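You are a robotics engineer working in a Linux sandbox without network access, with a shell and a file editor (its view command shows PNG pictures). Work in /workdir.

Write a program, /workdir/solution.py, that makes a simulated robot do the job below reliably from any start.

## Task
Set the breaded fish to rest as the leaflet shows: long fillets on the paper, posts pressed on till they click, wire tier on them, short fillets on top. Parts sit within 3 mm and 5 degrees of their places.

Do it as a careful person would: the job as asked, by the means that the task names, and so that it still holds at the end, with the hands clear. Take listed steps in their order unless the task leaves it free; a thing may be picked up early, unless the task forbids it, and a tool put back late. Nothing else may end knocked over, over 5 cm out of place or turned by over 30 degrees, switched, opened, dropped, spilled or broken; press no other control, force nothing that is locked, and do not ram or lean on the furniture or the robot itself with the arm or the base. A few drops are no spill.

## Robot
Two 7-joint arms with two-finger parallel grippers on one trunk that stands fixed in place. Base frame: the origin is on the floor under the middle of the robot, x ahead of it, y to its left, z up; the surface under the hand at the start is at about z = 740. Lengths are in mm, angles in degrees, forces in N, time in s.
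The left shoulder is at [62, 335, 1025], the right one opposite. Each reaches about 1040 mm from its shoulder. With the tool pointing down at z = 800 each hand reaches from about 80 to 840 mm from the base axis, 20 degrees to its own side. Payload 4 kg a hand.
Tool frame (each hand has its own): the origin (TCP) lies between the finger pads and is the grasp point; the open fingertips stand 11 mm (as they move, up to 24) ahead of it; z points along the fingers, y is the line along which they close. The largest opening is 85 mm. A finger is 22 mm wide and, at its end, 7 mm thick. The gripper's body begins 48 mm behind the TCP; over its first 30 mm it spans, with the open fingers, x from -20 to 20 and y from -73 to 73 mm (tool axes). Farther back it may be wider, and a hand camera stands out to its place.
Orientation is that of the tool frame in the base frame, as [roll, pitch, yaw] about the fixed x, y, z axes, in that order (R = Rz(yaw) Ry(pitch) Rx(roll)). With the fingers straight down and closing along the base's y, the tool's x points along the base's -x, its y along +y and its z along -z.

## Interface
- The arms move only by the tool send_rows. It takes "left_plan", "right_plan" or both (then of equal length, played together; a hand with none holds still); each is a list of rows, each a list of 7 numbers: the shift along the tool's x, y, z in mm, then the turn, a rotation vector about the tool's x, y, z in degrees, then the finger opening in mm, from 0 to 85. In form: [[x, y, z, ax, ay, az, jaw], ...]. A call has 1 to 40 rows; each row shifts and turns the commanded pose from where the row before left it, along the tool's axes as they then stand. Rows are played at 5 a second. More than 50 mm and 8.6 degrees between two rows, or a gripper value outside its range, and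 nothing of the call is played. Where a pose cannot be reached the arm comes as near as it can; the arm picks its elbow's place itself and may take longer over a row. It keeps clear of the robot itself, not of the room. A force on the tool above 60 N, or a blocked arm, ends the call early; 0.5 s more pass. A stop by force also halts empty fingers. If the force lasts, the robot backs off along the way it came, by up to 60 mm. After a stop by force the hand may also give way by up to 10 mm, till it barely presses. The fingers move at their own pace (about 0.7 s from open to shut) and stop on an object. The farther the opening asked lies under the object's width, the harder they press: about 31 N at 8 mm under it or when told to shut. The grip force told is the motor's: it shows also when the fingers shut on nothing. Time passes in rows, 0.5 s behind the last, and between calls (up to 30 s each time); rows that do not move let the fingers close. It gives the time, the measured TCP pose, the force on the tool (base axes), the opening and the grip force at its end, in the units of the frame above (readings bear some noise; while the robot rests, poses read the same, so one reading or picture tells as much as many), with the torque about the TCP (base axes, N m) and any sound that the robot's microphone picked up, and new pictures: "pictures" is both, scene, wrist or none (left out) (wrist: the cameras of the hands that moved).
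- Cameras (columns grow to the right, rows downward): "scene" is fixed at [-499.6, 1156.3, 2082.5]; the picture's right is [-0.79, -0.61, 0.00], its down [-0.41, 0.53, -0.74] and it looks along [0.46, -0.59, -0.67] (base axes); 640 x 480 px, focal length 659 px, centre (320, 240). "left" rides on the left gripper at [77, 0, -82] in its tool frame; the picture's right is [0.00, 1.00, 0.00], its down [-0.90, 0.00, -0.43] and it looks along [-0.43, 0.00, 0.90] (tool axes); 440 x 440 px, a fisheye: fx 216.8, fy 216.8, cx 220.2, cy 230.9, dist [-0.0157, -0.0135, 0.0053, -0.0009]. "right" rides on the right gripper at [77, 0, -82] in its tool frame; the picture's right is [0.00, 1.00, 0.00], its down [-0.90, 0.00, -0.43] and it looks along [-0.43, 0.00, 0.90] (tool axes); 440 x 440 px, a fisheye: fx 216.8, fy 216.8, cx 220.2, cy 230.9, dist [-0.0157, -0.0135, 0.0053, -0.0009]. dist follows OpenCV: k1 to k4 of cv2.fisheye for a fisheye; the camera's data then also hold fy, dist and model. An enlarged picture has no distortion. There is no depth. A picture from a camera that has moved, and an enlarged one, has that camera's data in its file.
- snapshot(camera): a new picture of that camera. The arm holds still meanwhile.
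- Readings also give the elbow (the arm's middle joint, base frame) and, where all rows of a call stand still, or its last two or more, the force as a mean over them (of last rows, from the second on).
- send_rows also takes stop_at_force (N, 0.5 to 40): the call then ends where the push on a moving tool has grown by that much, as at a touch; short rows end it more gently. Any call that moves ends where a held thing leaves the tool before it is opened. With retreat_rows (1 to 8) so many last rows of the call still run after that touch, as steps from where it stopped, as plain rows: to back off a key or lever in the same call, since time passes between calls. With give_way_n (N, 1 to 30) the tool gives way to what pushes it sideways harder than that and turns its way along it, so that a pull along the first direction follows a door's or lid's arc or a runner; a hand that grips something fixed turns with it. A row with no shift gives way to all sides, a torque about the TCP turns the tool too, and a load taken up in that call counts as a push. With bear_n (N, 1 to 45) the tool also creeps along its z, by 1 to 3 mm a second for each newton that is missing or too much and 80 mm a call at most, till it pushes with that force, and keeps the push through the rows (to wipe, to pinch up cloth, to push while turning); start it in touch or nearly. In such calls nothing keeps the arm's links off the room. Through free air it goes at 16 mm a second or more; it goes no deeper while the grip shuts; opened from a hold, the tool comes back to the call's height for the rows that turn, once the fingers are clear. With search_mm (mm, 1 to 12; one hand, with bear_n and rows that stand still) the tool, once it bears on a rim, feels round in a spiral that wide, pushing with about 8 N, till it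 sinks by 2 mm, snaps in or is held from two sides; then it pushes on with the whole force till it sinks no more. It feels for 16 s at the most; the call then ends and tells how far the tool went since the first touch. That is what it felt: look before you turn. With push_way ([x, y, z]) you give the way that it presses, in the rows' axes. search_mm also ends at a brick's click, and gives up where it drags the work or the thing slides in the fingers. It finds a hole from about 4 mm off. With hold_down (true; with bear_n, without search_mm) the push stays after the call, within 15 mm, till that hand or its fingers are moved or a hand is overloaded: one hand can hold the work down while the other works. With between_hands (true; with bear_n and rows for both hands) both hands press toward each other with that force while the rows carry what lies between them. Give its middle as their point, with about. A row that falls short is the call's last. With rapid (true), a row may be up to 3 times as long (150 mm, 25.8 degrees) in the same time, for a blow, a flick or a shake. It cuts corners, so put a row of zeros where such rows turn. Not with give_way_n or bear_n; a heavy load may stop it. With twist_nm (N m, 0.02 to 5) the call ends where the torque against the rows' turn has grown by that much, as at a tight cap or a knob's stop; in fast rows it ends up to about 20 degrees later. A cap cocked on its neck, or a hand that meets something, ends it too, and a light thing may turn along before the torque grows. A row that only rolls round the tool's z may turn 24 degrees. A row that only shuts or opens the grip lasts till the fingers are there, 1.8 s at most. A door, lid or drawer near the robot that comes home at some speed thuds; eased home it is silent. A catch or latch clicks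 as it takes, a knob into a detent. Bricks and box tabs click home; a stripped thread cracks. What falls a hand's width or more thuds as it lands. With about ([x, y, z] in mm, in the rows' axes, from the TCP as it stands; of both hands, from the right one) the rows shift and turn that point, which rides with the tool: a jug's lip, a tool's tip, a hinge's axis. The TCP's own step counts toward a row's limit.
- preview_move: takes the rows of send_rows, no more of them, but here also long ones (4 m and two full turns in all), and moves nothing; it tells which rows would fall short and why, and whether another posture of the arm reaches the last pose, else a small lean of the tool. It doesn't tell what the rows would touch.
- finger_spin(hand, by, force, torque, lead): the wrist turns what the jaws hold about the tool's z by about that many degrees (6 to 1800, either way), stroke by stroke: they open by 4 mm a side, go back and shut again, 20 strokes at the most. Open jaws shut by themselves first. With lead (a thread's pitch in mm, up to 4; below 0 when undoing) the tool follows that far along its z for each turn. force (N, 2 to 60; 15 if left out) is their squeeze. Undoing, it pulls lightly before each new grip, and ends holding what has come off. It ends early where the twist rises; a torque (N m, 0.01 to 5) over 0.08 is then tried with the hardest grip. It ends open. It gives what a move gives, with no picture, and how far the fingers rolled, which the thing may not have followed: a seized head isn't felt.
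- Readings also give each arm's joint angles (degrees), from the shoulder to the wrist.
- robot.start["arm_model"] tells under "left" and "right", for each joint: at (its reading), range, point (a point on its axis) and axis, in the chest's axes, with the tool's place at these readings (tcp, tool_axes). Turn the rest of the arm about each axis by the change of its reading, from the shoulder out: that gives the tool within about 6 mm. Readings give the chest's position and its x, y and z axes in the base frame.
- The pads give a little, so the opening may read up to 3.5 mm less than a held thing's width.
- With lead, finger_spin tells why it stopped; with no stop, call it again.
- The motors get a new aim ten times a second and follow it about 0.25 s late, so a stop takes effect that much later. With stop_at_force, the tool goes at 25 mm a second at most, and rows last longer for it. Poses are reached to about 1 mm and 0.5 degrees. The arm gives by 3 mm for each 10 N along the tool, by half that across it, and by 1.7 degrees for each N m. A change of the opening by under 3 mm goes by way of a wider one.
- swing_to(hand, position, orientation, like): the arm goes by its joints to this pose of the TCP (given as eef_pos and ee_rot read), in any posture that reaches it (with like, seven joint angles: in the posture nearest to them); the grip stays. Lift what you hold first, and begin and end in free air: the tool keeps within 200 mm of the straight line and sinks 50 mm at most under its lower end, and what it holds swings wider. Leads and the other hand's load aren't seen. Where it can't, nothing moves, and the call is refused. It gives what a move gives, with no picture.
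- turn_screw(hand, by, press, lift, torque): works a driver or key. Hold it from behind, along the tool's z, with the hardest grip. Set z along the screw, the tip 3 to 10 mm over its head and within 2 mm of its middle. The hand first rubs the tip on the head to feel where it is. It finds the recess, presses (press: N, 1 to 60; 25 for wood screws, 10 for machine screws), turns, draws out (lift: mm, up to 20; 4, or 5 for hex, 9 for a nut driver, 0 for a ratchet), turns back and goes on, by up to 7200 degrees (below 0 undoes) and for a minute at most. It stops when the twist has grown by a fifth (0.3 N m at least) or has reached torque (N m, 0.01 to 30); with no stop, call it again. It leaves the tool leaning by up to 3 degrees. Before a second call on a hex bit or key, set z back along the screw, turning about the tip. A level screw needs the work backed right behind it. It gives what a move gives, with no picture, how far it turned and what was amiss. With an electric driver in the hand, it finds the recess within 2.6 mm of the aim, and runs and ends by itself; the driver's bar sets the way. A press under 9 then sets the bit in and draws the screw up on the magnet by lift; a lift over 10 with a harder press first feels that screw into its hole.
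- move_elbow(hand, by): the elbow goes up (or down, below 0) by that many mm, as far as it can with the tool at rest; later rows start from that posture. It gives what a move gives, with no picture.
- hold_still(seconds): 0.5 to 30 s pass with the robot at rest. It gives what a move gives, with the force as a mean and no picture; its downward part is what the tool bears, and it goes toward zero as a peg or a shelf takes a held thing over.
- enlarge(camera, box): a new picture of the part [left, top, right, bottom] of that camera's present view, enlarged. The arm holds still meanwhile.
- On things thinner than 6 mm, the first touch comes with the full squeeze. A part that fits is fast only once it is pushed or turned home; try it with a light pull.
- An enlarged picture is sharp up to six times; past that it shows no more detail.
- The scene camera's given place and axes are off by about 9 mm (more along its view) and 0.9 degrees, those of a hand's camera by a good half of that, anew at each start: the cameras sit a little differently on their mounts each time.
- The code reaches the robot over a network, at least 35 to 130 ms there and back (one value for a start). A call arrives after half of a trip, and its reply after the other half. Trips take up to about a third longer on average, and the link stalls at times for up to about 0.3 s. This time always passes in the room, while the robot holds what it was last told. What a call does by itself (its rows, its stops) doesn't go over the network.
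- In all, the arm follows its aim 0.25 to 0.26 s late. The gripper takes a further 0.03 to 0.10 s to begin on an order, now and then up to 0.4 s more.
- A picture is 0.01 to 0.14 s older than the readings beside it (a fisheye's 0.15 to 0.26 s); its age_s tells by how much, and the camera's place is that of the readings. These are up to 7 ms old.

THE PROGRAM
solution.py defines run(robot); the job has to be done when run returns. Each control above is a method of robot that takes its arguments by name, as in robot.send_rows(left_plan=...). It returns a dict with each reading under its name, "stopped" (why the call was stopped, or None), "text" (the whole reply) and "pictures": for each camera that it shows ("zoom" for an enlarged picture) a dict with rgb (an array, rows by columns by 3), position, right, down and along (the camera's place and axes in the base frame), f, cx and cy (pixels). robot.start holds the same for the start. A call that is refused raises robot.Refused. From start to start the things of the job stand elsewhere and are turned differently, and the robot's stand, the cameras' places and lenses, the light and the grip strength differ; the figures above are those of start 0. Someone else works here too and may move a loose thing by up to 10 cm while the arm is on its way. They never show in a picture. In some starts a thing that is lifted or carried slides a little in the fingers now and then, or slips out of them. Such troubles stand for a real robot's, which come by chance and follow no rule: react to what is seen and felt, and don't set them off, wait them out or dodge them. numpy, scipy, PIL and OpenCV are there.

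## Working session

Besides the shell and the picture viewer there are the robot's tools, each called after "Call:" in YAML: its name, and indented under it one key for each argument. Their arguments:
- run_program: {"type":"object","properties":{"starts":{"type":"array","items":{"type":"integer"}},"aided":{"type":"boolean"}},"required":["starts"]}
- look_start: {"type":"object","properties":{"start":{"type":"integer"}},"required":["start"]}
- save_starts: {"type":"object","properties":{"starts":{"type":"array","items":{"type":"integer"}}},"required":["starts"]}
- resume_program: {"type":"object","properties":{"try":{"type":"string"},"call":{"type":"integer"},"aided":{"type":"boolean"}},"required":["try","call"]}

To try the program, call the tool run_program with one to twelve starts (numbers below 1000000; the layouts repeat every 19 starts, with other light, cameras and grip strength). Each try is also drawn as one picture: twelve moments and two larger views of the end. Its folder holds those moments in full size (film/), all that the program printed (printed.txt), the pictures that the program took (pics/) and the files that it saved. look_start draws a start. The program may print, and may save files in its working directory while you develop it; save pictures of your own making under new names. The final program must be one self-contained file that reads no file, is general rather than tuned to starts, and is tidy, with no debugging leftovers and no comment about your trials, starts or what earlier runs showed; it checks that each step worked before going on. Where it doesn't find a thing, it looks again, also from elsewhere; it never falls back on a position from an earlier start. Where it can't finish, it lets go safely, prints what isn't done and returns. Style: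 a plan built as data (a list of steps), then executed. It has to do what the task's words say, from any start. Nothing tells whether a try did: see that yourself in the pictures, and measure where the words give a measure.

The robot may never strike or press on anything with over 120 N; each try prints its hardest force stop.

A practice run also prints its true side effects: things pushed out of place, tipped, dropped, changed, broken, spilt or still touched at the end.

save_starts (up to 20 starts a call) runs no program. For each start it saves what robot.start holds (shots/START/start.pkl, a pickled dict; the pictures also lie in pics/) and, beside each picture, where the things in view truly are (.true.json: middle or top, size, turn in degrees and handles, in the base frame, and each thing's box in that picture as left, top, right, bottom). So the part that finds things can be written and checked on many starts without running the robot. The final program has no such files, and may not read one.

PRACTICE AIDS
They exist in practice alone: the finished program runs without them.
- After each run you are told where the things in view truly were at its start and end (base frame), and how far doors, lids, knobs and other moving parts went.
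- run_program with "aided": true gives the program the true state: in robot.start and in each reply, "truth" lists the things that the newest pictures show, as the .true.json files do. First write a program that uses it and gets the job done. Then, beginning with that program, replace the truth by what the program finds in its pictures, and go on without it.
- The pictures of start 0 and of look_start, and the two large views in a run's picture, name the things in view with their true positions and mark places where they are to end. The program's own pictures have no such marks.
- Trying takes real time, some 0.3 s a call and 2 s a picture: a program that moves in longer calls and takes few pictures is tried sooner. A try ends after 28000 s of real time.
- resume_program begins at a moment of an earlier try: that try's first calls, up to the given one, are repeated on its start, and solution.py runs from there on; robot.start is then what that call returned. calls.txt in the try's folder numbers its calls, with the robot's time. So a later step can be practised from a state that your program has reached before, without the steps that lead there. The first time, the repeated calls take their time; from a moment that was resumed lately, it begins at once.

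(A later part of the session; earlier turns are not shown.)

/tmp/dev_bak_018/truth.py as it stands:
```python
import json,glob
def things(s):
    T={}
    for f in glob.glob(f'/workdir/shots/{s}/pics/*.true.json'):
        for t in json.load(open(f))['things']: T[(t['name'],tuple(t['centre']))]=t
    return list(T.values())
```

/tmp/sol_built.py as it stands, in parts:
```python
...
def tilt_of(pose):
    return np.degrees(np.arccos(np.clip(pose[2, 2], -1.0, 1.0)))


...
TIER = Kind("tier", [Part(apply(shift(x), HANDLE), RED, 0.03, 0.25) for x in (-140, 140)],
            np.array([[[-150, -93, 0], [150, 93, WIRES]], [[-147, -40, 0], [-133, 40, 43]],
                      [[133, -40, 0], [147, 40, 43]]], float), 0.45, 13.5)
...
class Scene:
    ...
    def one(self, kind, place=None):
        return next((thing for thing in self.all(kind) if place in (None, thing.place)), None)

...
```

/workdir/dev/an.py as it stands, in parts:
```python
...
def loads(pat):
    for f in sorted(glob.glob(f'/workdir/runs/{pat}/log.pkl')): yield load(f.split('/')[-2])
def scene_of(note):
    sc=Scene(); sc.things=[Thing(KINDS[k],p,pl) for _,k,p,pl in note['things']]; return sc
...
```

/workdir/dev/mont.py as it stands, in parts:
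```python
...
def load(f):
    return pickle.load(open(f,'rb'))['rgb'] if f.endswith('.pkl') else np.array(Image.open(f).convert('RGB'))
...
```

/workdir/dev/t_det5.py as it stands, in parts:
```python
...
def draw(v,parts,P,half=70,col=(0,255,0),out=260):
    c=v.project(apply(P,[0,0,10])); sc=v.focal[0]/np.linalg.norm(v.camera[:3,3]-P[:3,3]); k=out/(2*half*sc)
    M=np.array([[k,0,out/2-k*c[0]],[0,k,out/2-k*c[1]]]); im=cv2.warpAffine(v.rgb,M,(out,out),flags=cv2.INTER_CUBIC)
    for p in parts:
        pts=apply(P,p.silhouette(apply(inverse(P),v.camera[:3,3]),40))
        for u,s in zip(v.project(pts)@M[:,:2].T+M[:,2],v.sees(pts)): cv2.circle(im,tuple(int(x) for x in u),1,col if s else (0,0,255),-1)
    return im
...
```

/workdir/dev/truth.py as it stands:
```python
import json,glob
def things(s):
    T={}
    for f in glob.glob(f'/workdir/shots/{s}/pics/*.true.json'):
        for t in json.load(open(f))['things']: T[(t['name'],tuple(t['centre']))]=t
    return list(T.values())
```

View /workdir/my/a.png

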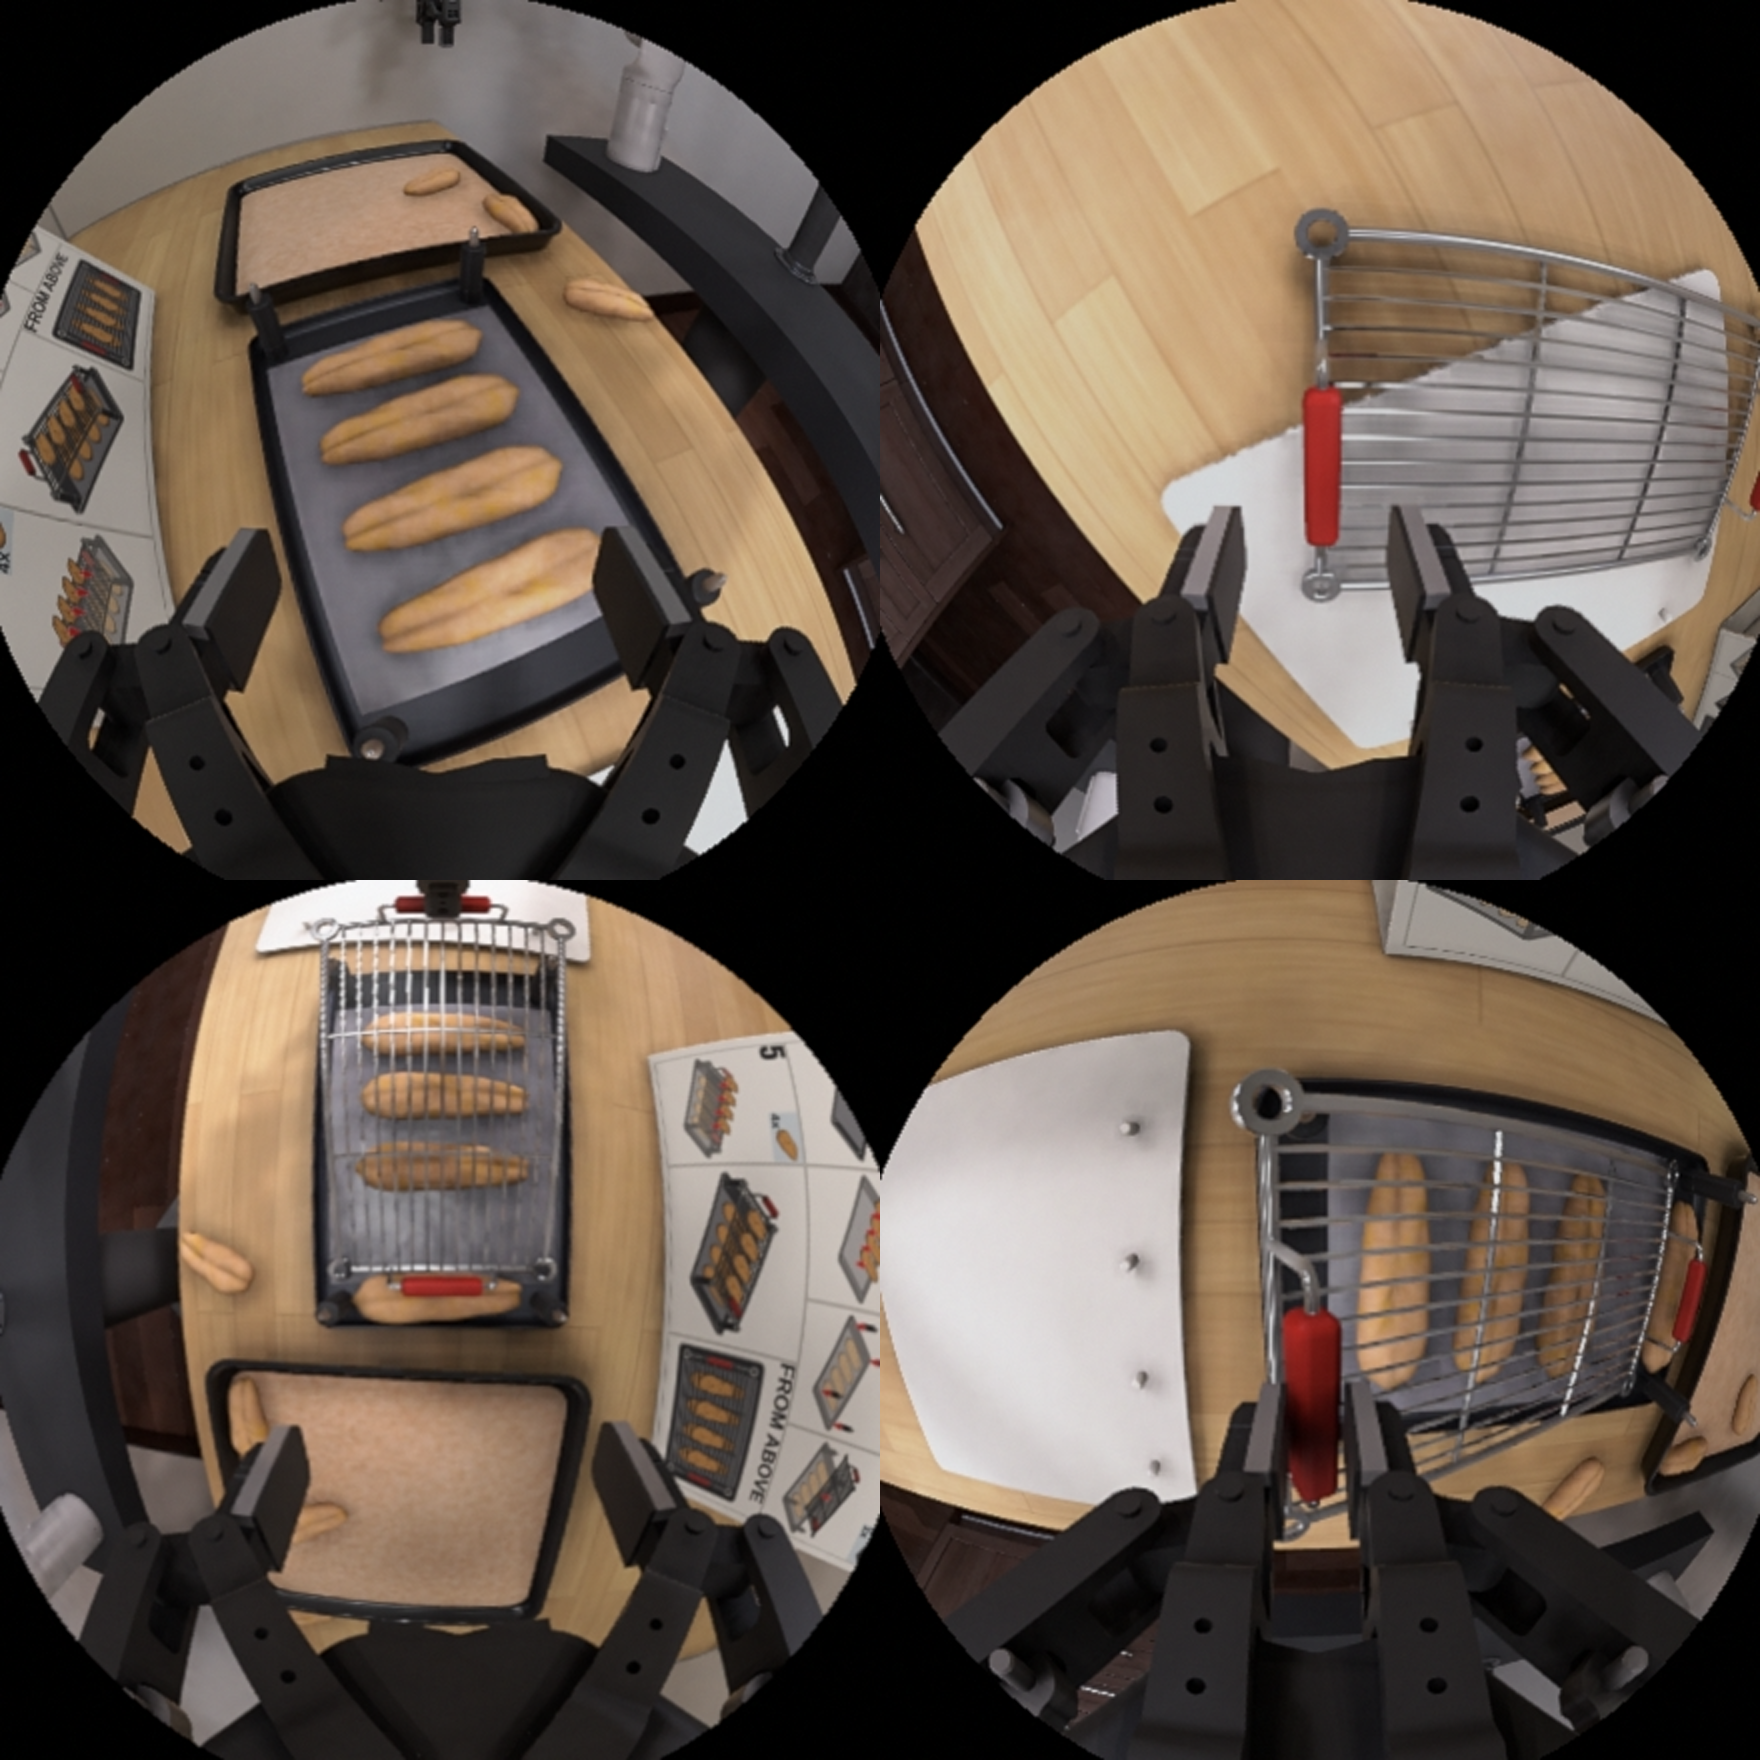

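```bash
cd /workdir/dev; export OMP_NUM_THREADS=1 OPENBLAS_NUM_THREADS=1; cat t_sl.py; timeout 550 python3 -u t_sl.py '01[3-9]*' | cut -c1-220; python3 show.py 015_start91 calls 1 2000 | grep -n -B3 -A14 'w 13.0' | tail -40 | cut -c1-200
```

```text
from an import *
for g in loads(sys.argv[1]):
    for i,(n,k,r,tag) in enumerate(g.L):
        if i and 'left the tool' in (r.get('stopped') or ''):
            s='left' if 'left_plan' in k else 'right'
            j=max(x['calls'][1] for x in g.notes if x['name']=='take' and x['calls'][1]<=i); tk=[x for x in g.notes if x['name']=='take' and x['calls'][1]==j][0]
            th=tk['args'][0]; p0=np.array(g.L[j-1][2][s+'_eef_pos']); kind=KINDS[th[1]]
            print(g.name,i,th[1],'from',th[2][:3,3].round(),round(yaw_of(th[2])),'hand moved',(np.array(r[s+'_eef_pos'])-p0).round(),'dt',round(r['time']-g.L[j-1][2]['time'],1),r['stopped'][:18])
            T0=[t for L in g.L[j-8:j] for t in L[2].get('truth') or [] if WORD[kind] in t['name']]
            old={tuple(t['centre']) for t in T0}
            print('     ',[(t['centre'],t['yaw'],t['tilt']) for t in g.L[i+2][2].get('truth') or [] if WORD[kind] in t['name'] and np.hypot(*(np.array(t['centre'][:2])-r[s+'_eef_pos'][:2]))<(200 if kind is TIER else 60)])
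014_start58 330 short fillet from [ 522. -165.  752.] 88 hand moved [ 89. 409. 115.] dt 9.8 stopped in row 36 
      [([605.0, 205.0, 819.0], -106.0, 0)]
015_start58 357 short fillet from [ 520. -300.  752.] 93 hand moved [ 0. -1. 25.] dt 2.5 stopped in row 7 (
      [([528.0, -301.0, 762.0], 97.0, 0)]
015_start58 432 short fillet from [617. 125. 808.] -90 hand moved [ 2.  1. 24.] dt 2.3 stopped in row 7 (
      [([613.0, 186.0, 819.0], -89.0, 0), ([616.0, 127.0, 819.0], -90.0, 0)]
016_start102 294 tier from [558. 489. 748.] -104 hand moved [-1. -0. 25.] dt 2.8 stopped in row 1 (
      [([558.0, 488.0, 769.0], -104.0, 0)]
016_start102 338 tier from [558. 488. 748.] -104 hand moved [  0. -27. 127.] dt 4.5 stopped in row 9 (
      [([557.0, 489.0, 769.0], -104.0, 0)]
016_start106 111 long fillet from [ 618. -317.  752.] 88 hand moved [-7. 42. 90.] dt 4.6 stopped in row 10 
      [([627.0, -316.0, 762.0], 83.0, 0)]
016_start112 397 short fillet from [569.  84. 808.] -92 hand moved [-2. -2. 60.] dt 4.3 stopped in row 6 (
      [([552.0, 82.0, 819.0], -84.0, 0)]
017_start119 132 long fillet from [ 527. -149.  752.] -86 hand moved [ 0. -0. 25.] dt 2.3 stopped in row 7 (
      [([525.0, -147.0, 762.0], -88.0, 0)]
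017_start119 493 short fillet from [ 379. -149.  752.] -88 hand moved [ 0.  1. 25.] dt 2.1 stopped in row 7 (
      [([378.0, -148.0, 762.0], -86.0, 0)]
017_start122 287 long fillet from [ 648. -175.  752.] 87 hand moved [-1.  0. 23.] dt 3.1 stopped in row 1 (
      [([651.0, -176.0, 762.0], 87.0, 0)]
017_start127 154 long fillet from [ 569. -352.  752.] 93 hand moved [-2. 54. 91.] dt 4.6 stopped in row 9 (
      [([576.0, -284.0, 762.0], -92.0, 0), ([577.0, -351.0, 762.0], 85.0, 0)]
019_start220 609 short fillet from [ 394. -128.  740.] 35 hand moved [180.  99. 127.] dt 11.5 stopped in row 2 (
      [([544.0, -26.0, 819.0], -98.0, 0)]
019_start222 521 short fillet from [ 421. -216.  752.] 87 hand moved [ -1.   1. 115.] dt 4.3 stopped in row 8 (
      [([441.0, -209.0, 762.0], 103.0, 0)]
019_start224 219 long fillet from [ 592. -398.  740.] 92 hand moved [ -1.  49. 103.] dt 4.5 stopped in row 9 (
      []
019_start227 499 short fillet from [ 398. -324.  752.] 107 hand moved [157. 393. 115.] dt 9.5 stopped in row 33 
      [([541.0, 49.0, 819.0], -77.0, 0)]
019_start227 635 short fillet from [ 483. -450.  740.] 172 hand moved [  4.  18. 127.] dt 4.3 stopped in row 9 (
      [([490.0, -444.0, 765.0], -178.0, 27)]
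294-294 send l 4 {} [496.9, 640.6, 832.0] [179.7, 0.0, 62.6] F [0.5, -0.2, -0.7] w 40.3
295-295 send l 3 {} [496.0, 640.4, 826.1] [179.7, -0.1, 62.6] F [0.0, -0.5, 0.4] w 40.3
296-296 send l 9 {'stop_at_force': 5.0} [497.2, 640.3, 791.4] [179.7, 0.0, 62.6] F [-1.0, 0.0, 0.4] w 40.3
297:297 send l 1 {} [497.1, 640.3, 791.4] [179.8, -0.1, 62.7] F [-0.6, 0.2, -0.3] w 13.0
298:298 send l 7 {} [495.8, 640.9, 816.7] [179.8, 0.1, 62.6] F [0.1, -0.3, -1.9] w 13.0
299-299 send l 28 {} [590.1, 294.2, 896.6] [177.1, -0.4, 2.4] F [-0.3, -0.6, -1.8] w 14.7
300-300 send r 21 {} [603.4, 13.1, 1013.4] [-180.0, -10.3, 92.8] F [0.4, 1.0, 0.7] w 85.6
301-301 snapshot right
302-302 send r 7 {} [605.4, -58.2, 1023.3] [-179.9, -36.5, 92.8] F [-0.6, 0.0, 0.1] w 85.6
303-303 move r 0 {'hand': 'right', 'by': 300.0} [605.5, -58.1, 1023.0] [-179.9, -36.4, 92.7] F [-1.2, 0.5, 0.2] w 85.6
304-304 send r 3 {} [606.9, -90.1, 1026.8] [179.8, -49.0, 92.9] F [-0.9, -0.6, -0.2] w 85.6
305-305 move r 0 {'hand': 'right', 'by': 300.0} [606.9, -89.9, 1026.6] [179.8, -49.0, 92.9] F [-0.6, -1.1, -0.1] w 85.6
306-306 send r 5 {} [607.8, -106.3, 1028.0] [179.8, -55.2, 92.9] F [0.2, -0.5, -0.5] w 85.6
307-307 snapshot right
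308-308 snapshot left
309-309 send l 8 {} [587.2, 296.1, 882.7] [170.9, -0.4, 1.2] F [-0.2, 0.4, -2.2] w 15.1
310-310 snapshot right
311-311 snapshot left
312-312 send l 3 {} [586.9, 297.2, 879.4] [169.1, -0.3, 1.7] F [-0.2, 0.1, -1.3] w 15.4Traceback (most recent call last):
  File "/workdir/dev/show.py", line 40, in <module>
    (calls if sys.argv[2:3]==['calls'] else show)(g,*a)
    ~~~~~~~~~~~~~~~~~~~~~~~~~~~~~~~~~~~~~~~~~~~~~^^^^^^
  File "/workdir/dev/show.py", line 32, in calls
    n,k,r,tag=g.L[i]
              ~~~^^^
IndexError: list index out of range
```

```bash
cd /workdir/dev; export OMP_NUM_THREADS=1 OPENBLAS_NUM_THREADS=1; cat > t_tq.py <<'E'
from an import *
for g in loads(sys.argv[1]):
    F=[f for m in g.notes if m['name']=='fits' for f in m['out']]
    q=[(n['calls'][1],[round(f[3],2) for f in F if f[0]==n['calls'][1]][:1]) for n in g.notes if n['name']=='see_load' and n['held'] and n['held'][1]=='tier']
    tk=[n for n in g.notes if n['name']=='take' and n['args'][0][1]=='tier' and n['out'] is True]
    if not tk: continue
    c=tk[-1]['calls'][1]; s=tk[-1]['args'][1][1]; e=min([n['calls'][0] for n in g.notes if n['name']=='let_go' and n['calls'][0]>c],default=c+10)
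    W=[g.L[i][2][s+'_grip_width'] for i in range(c-1,min(e+1,len(g.L))) if s+'_plan' in g.L[i][1]]
    print(g.name,q,W)
E
timeout 550 python3 -u t_tq.py '01[5-9]*' | cut -c1-220
```

```text
015_start58 [(289, [0.76]), (292, [0.7])] [12.6, 12.6, 12.6, 12.6, 12.6, 12.6, 12.6, 12.6]
015_start65 [(320, [0.75]), (323, [0.67])] [13.2, 13.2, 13.2, 13.2, 13.2, 13.2, 13.2, 13.2]
015_start71 [(289, [0.72]), (292, [0.68])] [12.9, 12.9, 12.9, 12.9, 12.9, 12.9, 12.9, 12.9]
015_start74 [(335, [0.73]), (338, [0.58])] [12.5, 12.5, 12.5, 12.5, 12.5, 12.5, 12.5, 12.5]
015_start79 [(305, [0.76]), (308, [0.65])] [12.7, 12.7, 12.7, 12.7, 12.7, 12.7, 12.7, 12.7]
015_start80 [(274, [0.74]), (277, [0.65])] [12.6, 12.6, 12.6, 12.6, 12.6, 12.6, 12.6, 12.6]
015_start82 [(289, [0.78]), (292, [0.72])] [12.8, 12.8, 12.8, 12.8, 12.8, 12.8, 12.8, 12.8]
015_start91 [(308, [0.52]), (311, [0.63])] [13.0, 13.0, 14.7, 15.1, 15.4, 15.4, 16.3, 15.6]
016_start100 [(351, [0.77]), (354, [0.71])] [13.0, 13.0, 13.0, 13.0, 13.0, 13.0, 13.0, 13.0]
016_start102 [(394, [0.78]), (397, [0.73])] [12.6, 13.4, 13.4, 13.4, 13.4, 13.4, 13.4, 13.4]
016_start103 [(331, [0.76]), (334, [0.72])] [12.7, 12.7, 12.7, 12.7, 12.7, 12.7, 12.7, 12.7]
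016_start105 [(312, [0.79]), (315, [0.73])] [12.7, 12.7, 13.2, 13.2, 13.2, 13.2, 13.2, 13.2]
016_start106 [(334, [0.74]), (337, [0.65])] [12.7, 13.3, 13.7, 13.7, 13.7, 13.7, 13.7, 13.7, 13.7]
016_start108 [(290, [0.7]), (293, [0.68])] [12.8, 13.2, 13.2, 13.2, 13.2, 13.2, 13.2, 13.2]
016_start111 [(286, [0.71]), (289, [0.7])] [12.7, 12.7, 12.7, 12.7, 12.7, 12.7, 12.7, 12.7]
016_start112 [(322, [0.74]), (325, [0.67])] [13.0, 13.0, 13.0, 13.0, 13.0, 13.0, 13.0, 13.0]
016_start113 [(287, [0.78]), (290, [0.69])] [12.8, 12.8, 12.8, 12.8, 12.8, 12.8, 12.8, 12.8]
016_start95 [(367, [0.73]), (370, [0.61])] [12.8, 12.8, 12.8, 12.8, 12.8, 12.8, 12.8, 12.8]
016_start96 [(290, [0.74]), (293, [0.66])] [13.0, 13.0, 13.0, 13.0, 13.0, 13.0, 13.0, 13.0]
017_start119 [(471, [0.74]), (474, [0.65])] [12.9, 12.9, 13.3, 13.3, 13.3, 13.3, 13.3, 13.3]
019_start127 [(445, [0.72]), (448, [0.71])] [12.8, 13.2, 13.2, 13.2, 13.2, 13.2, 13.2, 13.2]
019_start220 [(469, [0.74]), (472, [0.65])] [12.9, 13.3, 13.3, 13.3, 13.3, 13.3, 13.3, 13.3]
019_start222 [(409, [0.74]), (412, [0.73])] [12.7, 12.7, 13.1, 13.1, 13.1, 13.1, 13.1, 13.1]
019_start223 [(350, [0.72]), (353, [0.71]), (389, [0.76]), (392, [0.72])] [13.0, 13.0, 13.0, 13.0, 13.0, 13.0, 13.0, 13.0]
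019_start224 [(433, [0.24]), (436, [0.14])] [12.9, 12.9, 15.6, 14.8, 14.8, 14.8, 14.8, 14.8]
019_start225 [(342, [0.72]), (345, [0.71]), (378, [0.76]), (381, [0.73])] [13.1, 13.5, 13.5, 13.5, 13.5, 13.5, 13.5, 13.5]
019_start226 [(489, [0.78]), (492, [0.67])] [12.6, 12.6, 12.6, 12.6, 12.6, 12.6, 12.6, 12.6]
019_start227 [(421, [0.77]), (424, [0.65])] [12.8, 12.8, 13.2, 13.2, 13.2, 13.2, 13.2, 13.2]
```

```bash
cd /workdir/dev; export OMP_NUM_THREADS=1 OPENBLAS_NUM_THREADS=1; python3 show.py 019_start223 notes 335 405 | cut -c1-200; python3 show.py 019_start223 calls 350 362 | cut -c1-220;  python3 show.py 019_start225 notes 330 395 | cut -c1-200; python3 show.py 019_start225 calls 342 354 | cut -c1-220
```

```text
337  watch tier moved [-0.1 -0.   0. ] 0.1 err [ 0.3  0.8 -0.2] -0.4 q 0.80
339  watch tier moved [ 0.   0.7 -0. ] -0.1 err [ 0.4  1.5 -0.2] -0.5 q 0.89 0.83
344 t741 take [] -> True
349  side_views ['right'] -> 
350  see_load tier load [  0.5 140.4  49.1] err [-1.1 -0.1 -0.1] 0.4 tilt 2/3 q 0.72
353  see_load tier load [  0.8 140.3  49.2] err [-0.7 -0.1  0.1] -0.3 q 0.71
359 t768 let_go [0] -> 
361  seat_tier [] -> False
361  choose tier at [565. 124. 806.] right jaw 40.0 lean 0 cost -10.0 
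368  side_views ['right'] -> 
368  watch tier moved [ 4.4 -0.  -0. ] -0.3 err [3.1 1.2 3.3] -0.3 tilt 0/2 q 0.64
370  watch tier moved [-3.6 -0.9 -0. ] 1.1 err [-0.5  0.2  3.4] 0.8 tilt 0/2 q 0.86 0.59
375 t798 take [] -> True
388  side_views ['left'] -> 
389  see_load tier load [  0.9 139.2  47.5] err [ 0.4 -0.5  0.1] -0.3 tilt 1/1 q 0.76
392  see_load tier load [  0.1 138.7  48.8] err [ 0.3 -0.2 -0.7] -0.1 q 0.72
398 t829 let_go [0] -> 
400  seat_tier [] -> True
400  choose short fillet at [ 530. -197.  752.] left jaw 58.0 lean 14 cost 2.3 
405  watch short fillet moved [ 0.6 -0.3  0. ] 0.6 err [-0.2  0.5  0.5] -1.8 q 0.72 0.21
350 snapshot left
351 send l 6 {} [422.0, 124.3, 887.3] [179.4, -0.1, 90.8] F [-0.3, -0.4, -2.7] w 12.9
352 snapshot right
353 snapshot left
354 send l 3 {} [422.4, 124.5, 881.8] [179.8, 0.1, 90.4] F [0.2, 1.0, -2.6] w 12.9
355 send l 3 {} [422.2, 124.2, 877.8] [179.8, 0.1, 90.4] F [0.4, -0.9, -3.0] w 12.9
356 send l 3 {} [422.2, 124.2, 874.7] [179.8, 0.1, 90.4] F [-0.1, -0.1, -2.6] w 12.9
357 send l 8 {'stop_at_force': 6.0} [422.9, 123.3, 850.0] [179.3, 0.1, 90.4] F [0.5, 0.9, -1.1] w 12.9 stopped in row 8 (left hand): the force on the tool changed by as much as was asked; the commanded pose now lies on t
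358 send l 1 {} [422.9, 123.3, 850.0] [179.3, 0.1, 90.4] F [-0.5, -0.6, 0.2] w 34.1
359 send l 8 {} [423.5, 124.0, 899.4] [179.3, 0.1, 90.4] F [0.9, 0.0, 0.1] w 34.1
360 snapshot right
361 snapshot left
362 send l 19 {} [309.5, 591.3, 941.7] [180.0, 0.4, 0.0] F [0.1, -0.2, -1.1] w 34.1
331  watch tier moved [ 0.  -0.6  0. ] -0.2 err [-0.1 -1.1  0.4] -179.9 q 0.85 0.78
336 t734 take [] -> True
341  side_views ['right'] -> 
342  see_load tier load [   1.8 -139.1   48.4] err [-0.  -0.2 -0.2] -179.6 tilt 1/2 q 0.72
345  see_load tier load [   2.7 -139.    48.6] err [ 0.5 -0.7 -0.4] -179.9 q 0.71
351 t766 let_go [0] -> 
353  seat_tier [] -> False
353  choose tier at [457.  98. 806.] right jaw 40.0 lean 0 cost -10.0 
357  watch tier moved [ 0.1 -0.9  0. ] -0.1 err [0.7 0.6 3.4] -179.2 tilt 0/2 q 0.76
359  watch tier moved [0.4 2.3 0. ] -0.3 err [1.1 2.9 3.4] -179.4 tilt 0/2 q 0.85 0.79
364 t786 take [] -> True
377  side_views ['left'] -> 
378  see_load tier load [  -3.  -137.5   62. ] err [ 0.5 -0.1  0.2] -179.9 tilt 1/0 q 0.76
381  see_load tier load [  -2.9 -136.8   63.6] err [ 1.   1.  -1.5] 179.9 q 0.73
387 t817 let_go [0] -> 
389  seat_tier [] -> True
389  choose short fillet at [ 385. -232.  752.] right jaw 58.0 lean 0 cost 0.0 
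342 snapshot left
343 send l 6 {} [597.8, 101.4, 884.1] [-178.5, 0.0, 91.4] F [0.3, -0.9, -3.7] w 12.6
344 snapshot right
345 snapshot left
346 send l 3 {} [597.5, 101.4, 879.1] [-178.5, 0.0, 91.4] F [-0.3, -0.3, -2.0] w 12.6
347 send l 3 {} [598.0, 101.5, 873.6] [-178.5, 0.0, 91.4] F [-0.5, -0.3, -2.3] w 12.6
348 send l 3 {} [598.3, 100.5, 870.8] [-178.5, 0.0, 91.4] F [-0.8, 0.4, -1.7] w 12.6
349 send l 8 {'stop_at_force': 6.0} [598.6, 101.3, 847.1] [-178.5, 0.0, 91.4] F [0.4, 0.0, -2.5] w 12.6 stopped in row 8 (left hand): the force on the tool changed by as much as was asked; the commanded pose now lies on 
350 send l 1 {} [597.2, 101.4, 847.1] [-178.5, 0.0, 91.4] F [-0.6, 0.4, 0.4] w 34.5
351 send l 8 {} [597.9, 101.4, 897.3] [-178.5, 0.0, 91.4] F [0.1, 0.5, -0.8] w 34.5
352 snapshot right
353 snapshot left
354 send l 19 {} [307.5, 586.9, 942.2] [-180.0, 0.0, 0.2] F [0.0, -0.2, 0.2] w 34.5
```

```bash
cd /workdir/dev; export OMP_NUM_THREADS=1 OPENBLAS_NUM_THREADS=1; python3 - <<'E'
from show import *
ims=[]
for name,cs in (('019_start223',(360,361)),('019_start225',(352,353))):
    g=load(name)
    for c in cs:
        n=min([n for n in g.notes if n['things'] and n['calls'][1]>=cs[1]],key=lambda n:n['calls'][1])
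        ims.append(draw(g.by[c],[t for t in scene_of(n).things if t.kind is TIER],2,1.2))
    print([t for t in g.L[cs[0]][2]['truth'] if 'tier' in t['name']],[t for t in g.L[cs[1]][2]['truth'] if 'tier' in t['name']])
    t=scene_of(n).one(TIER); print(t.pose, tilt_of(t.pose))
cv2.imwrite('/workdir/my/a.png',np.vstack([np.hstack(ims[:2]),np.hstack(ims[2:])])[...,::-1])
E
```

```text
[{'name': 'upper wire tier', 'centre': [563.0, 125.0, 824.0], 'size': [301.0, 187.0, 43.0], 'yaw': -180.0, 'tilt': 0, 'foot_top_z': [803.0, 846.0]}] [{'name': 'upper wire tier', 'centre': [563.0, 125.0, 824.0], 'size': [301.0, 187.0, 43.0], 'yaw': -180.0, 'tilt': 0, 'foot_top_z': [803.0, 846.0]}]
[[ -1.    -0.    -0.04 565.03]
 [  0.    -1.    -0.   123.84]
 [ -0.04  -0.     1.   805.98]
 [  0.     0.     0.     1.  ]] 2.1347173410734275
[{'name': 'upper wire tier', 'centre': [458.0, 100.0, 824.0], 'size': [301.0, 187.0, 43.0], 'yaw': 1.0, 'tilt': 0, 'foot_top_z': [803.0, 846.0]}] [{'name': 'upper wire tier', 'centre': [458.0, 100.0, 824.0], 'size': [301.0, 187.0, 43.0], 'yaw': 1.0, 'tilt': 0, 'foot_top_z': [803.0, 846.0]}]
[[ -1.     0.03   0.03 456.86]
 [ -0.03  -1.     0.    98.44]
 [  0.03   0.     1.   805.94]
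 [  0.     0.     0.     1.  ]] 1.5594030346413075
```

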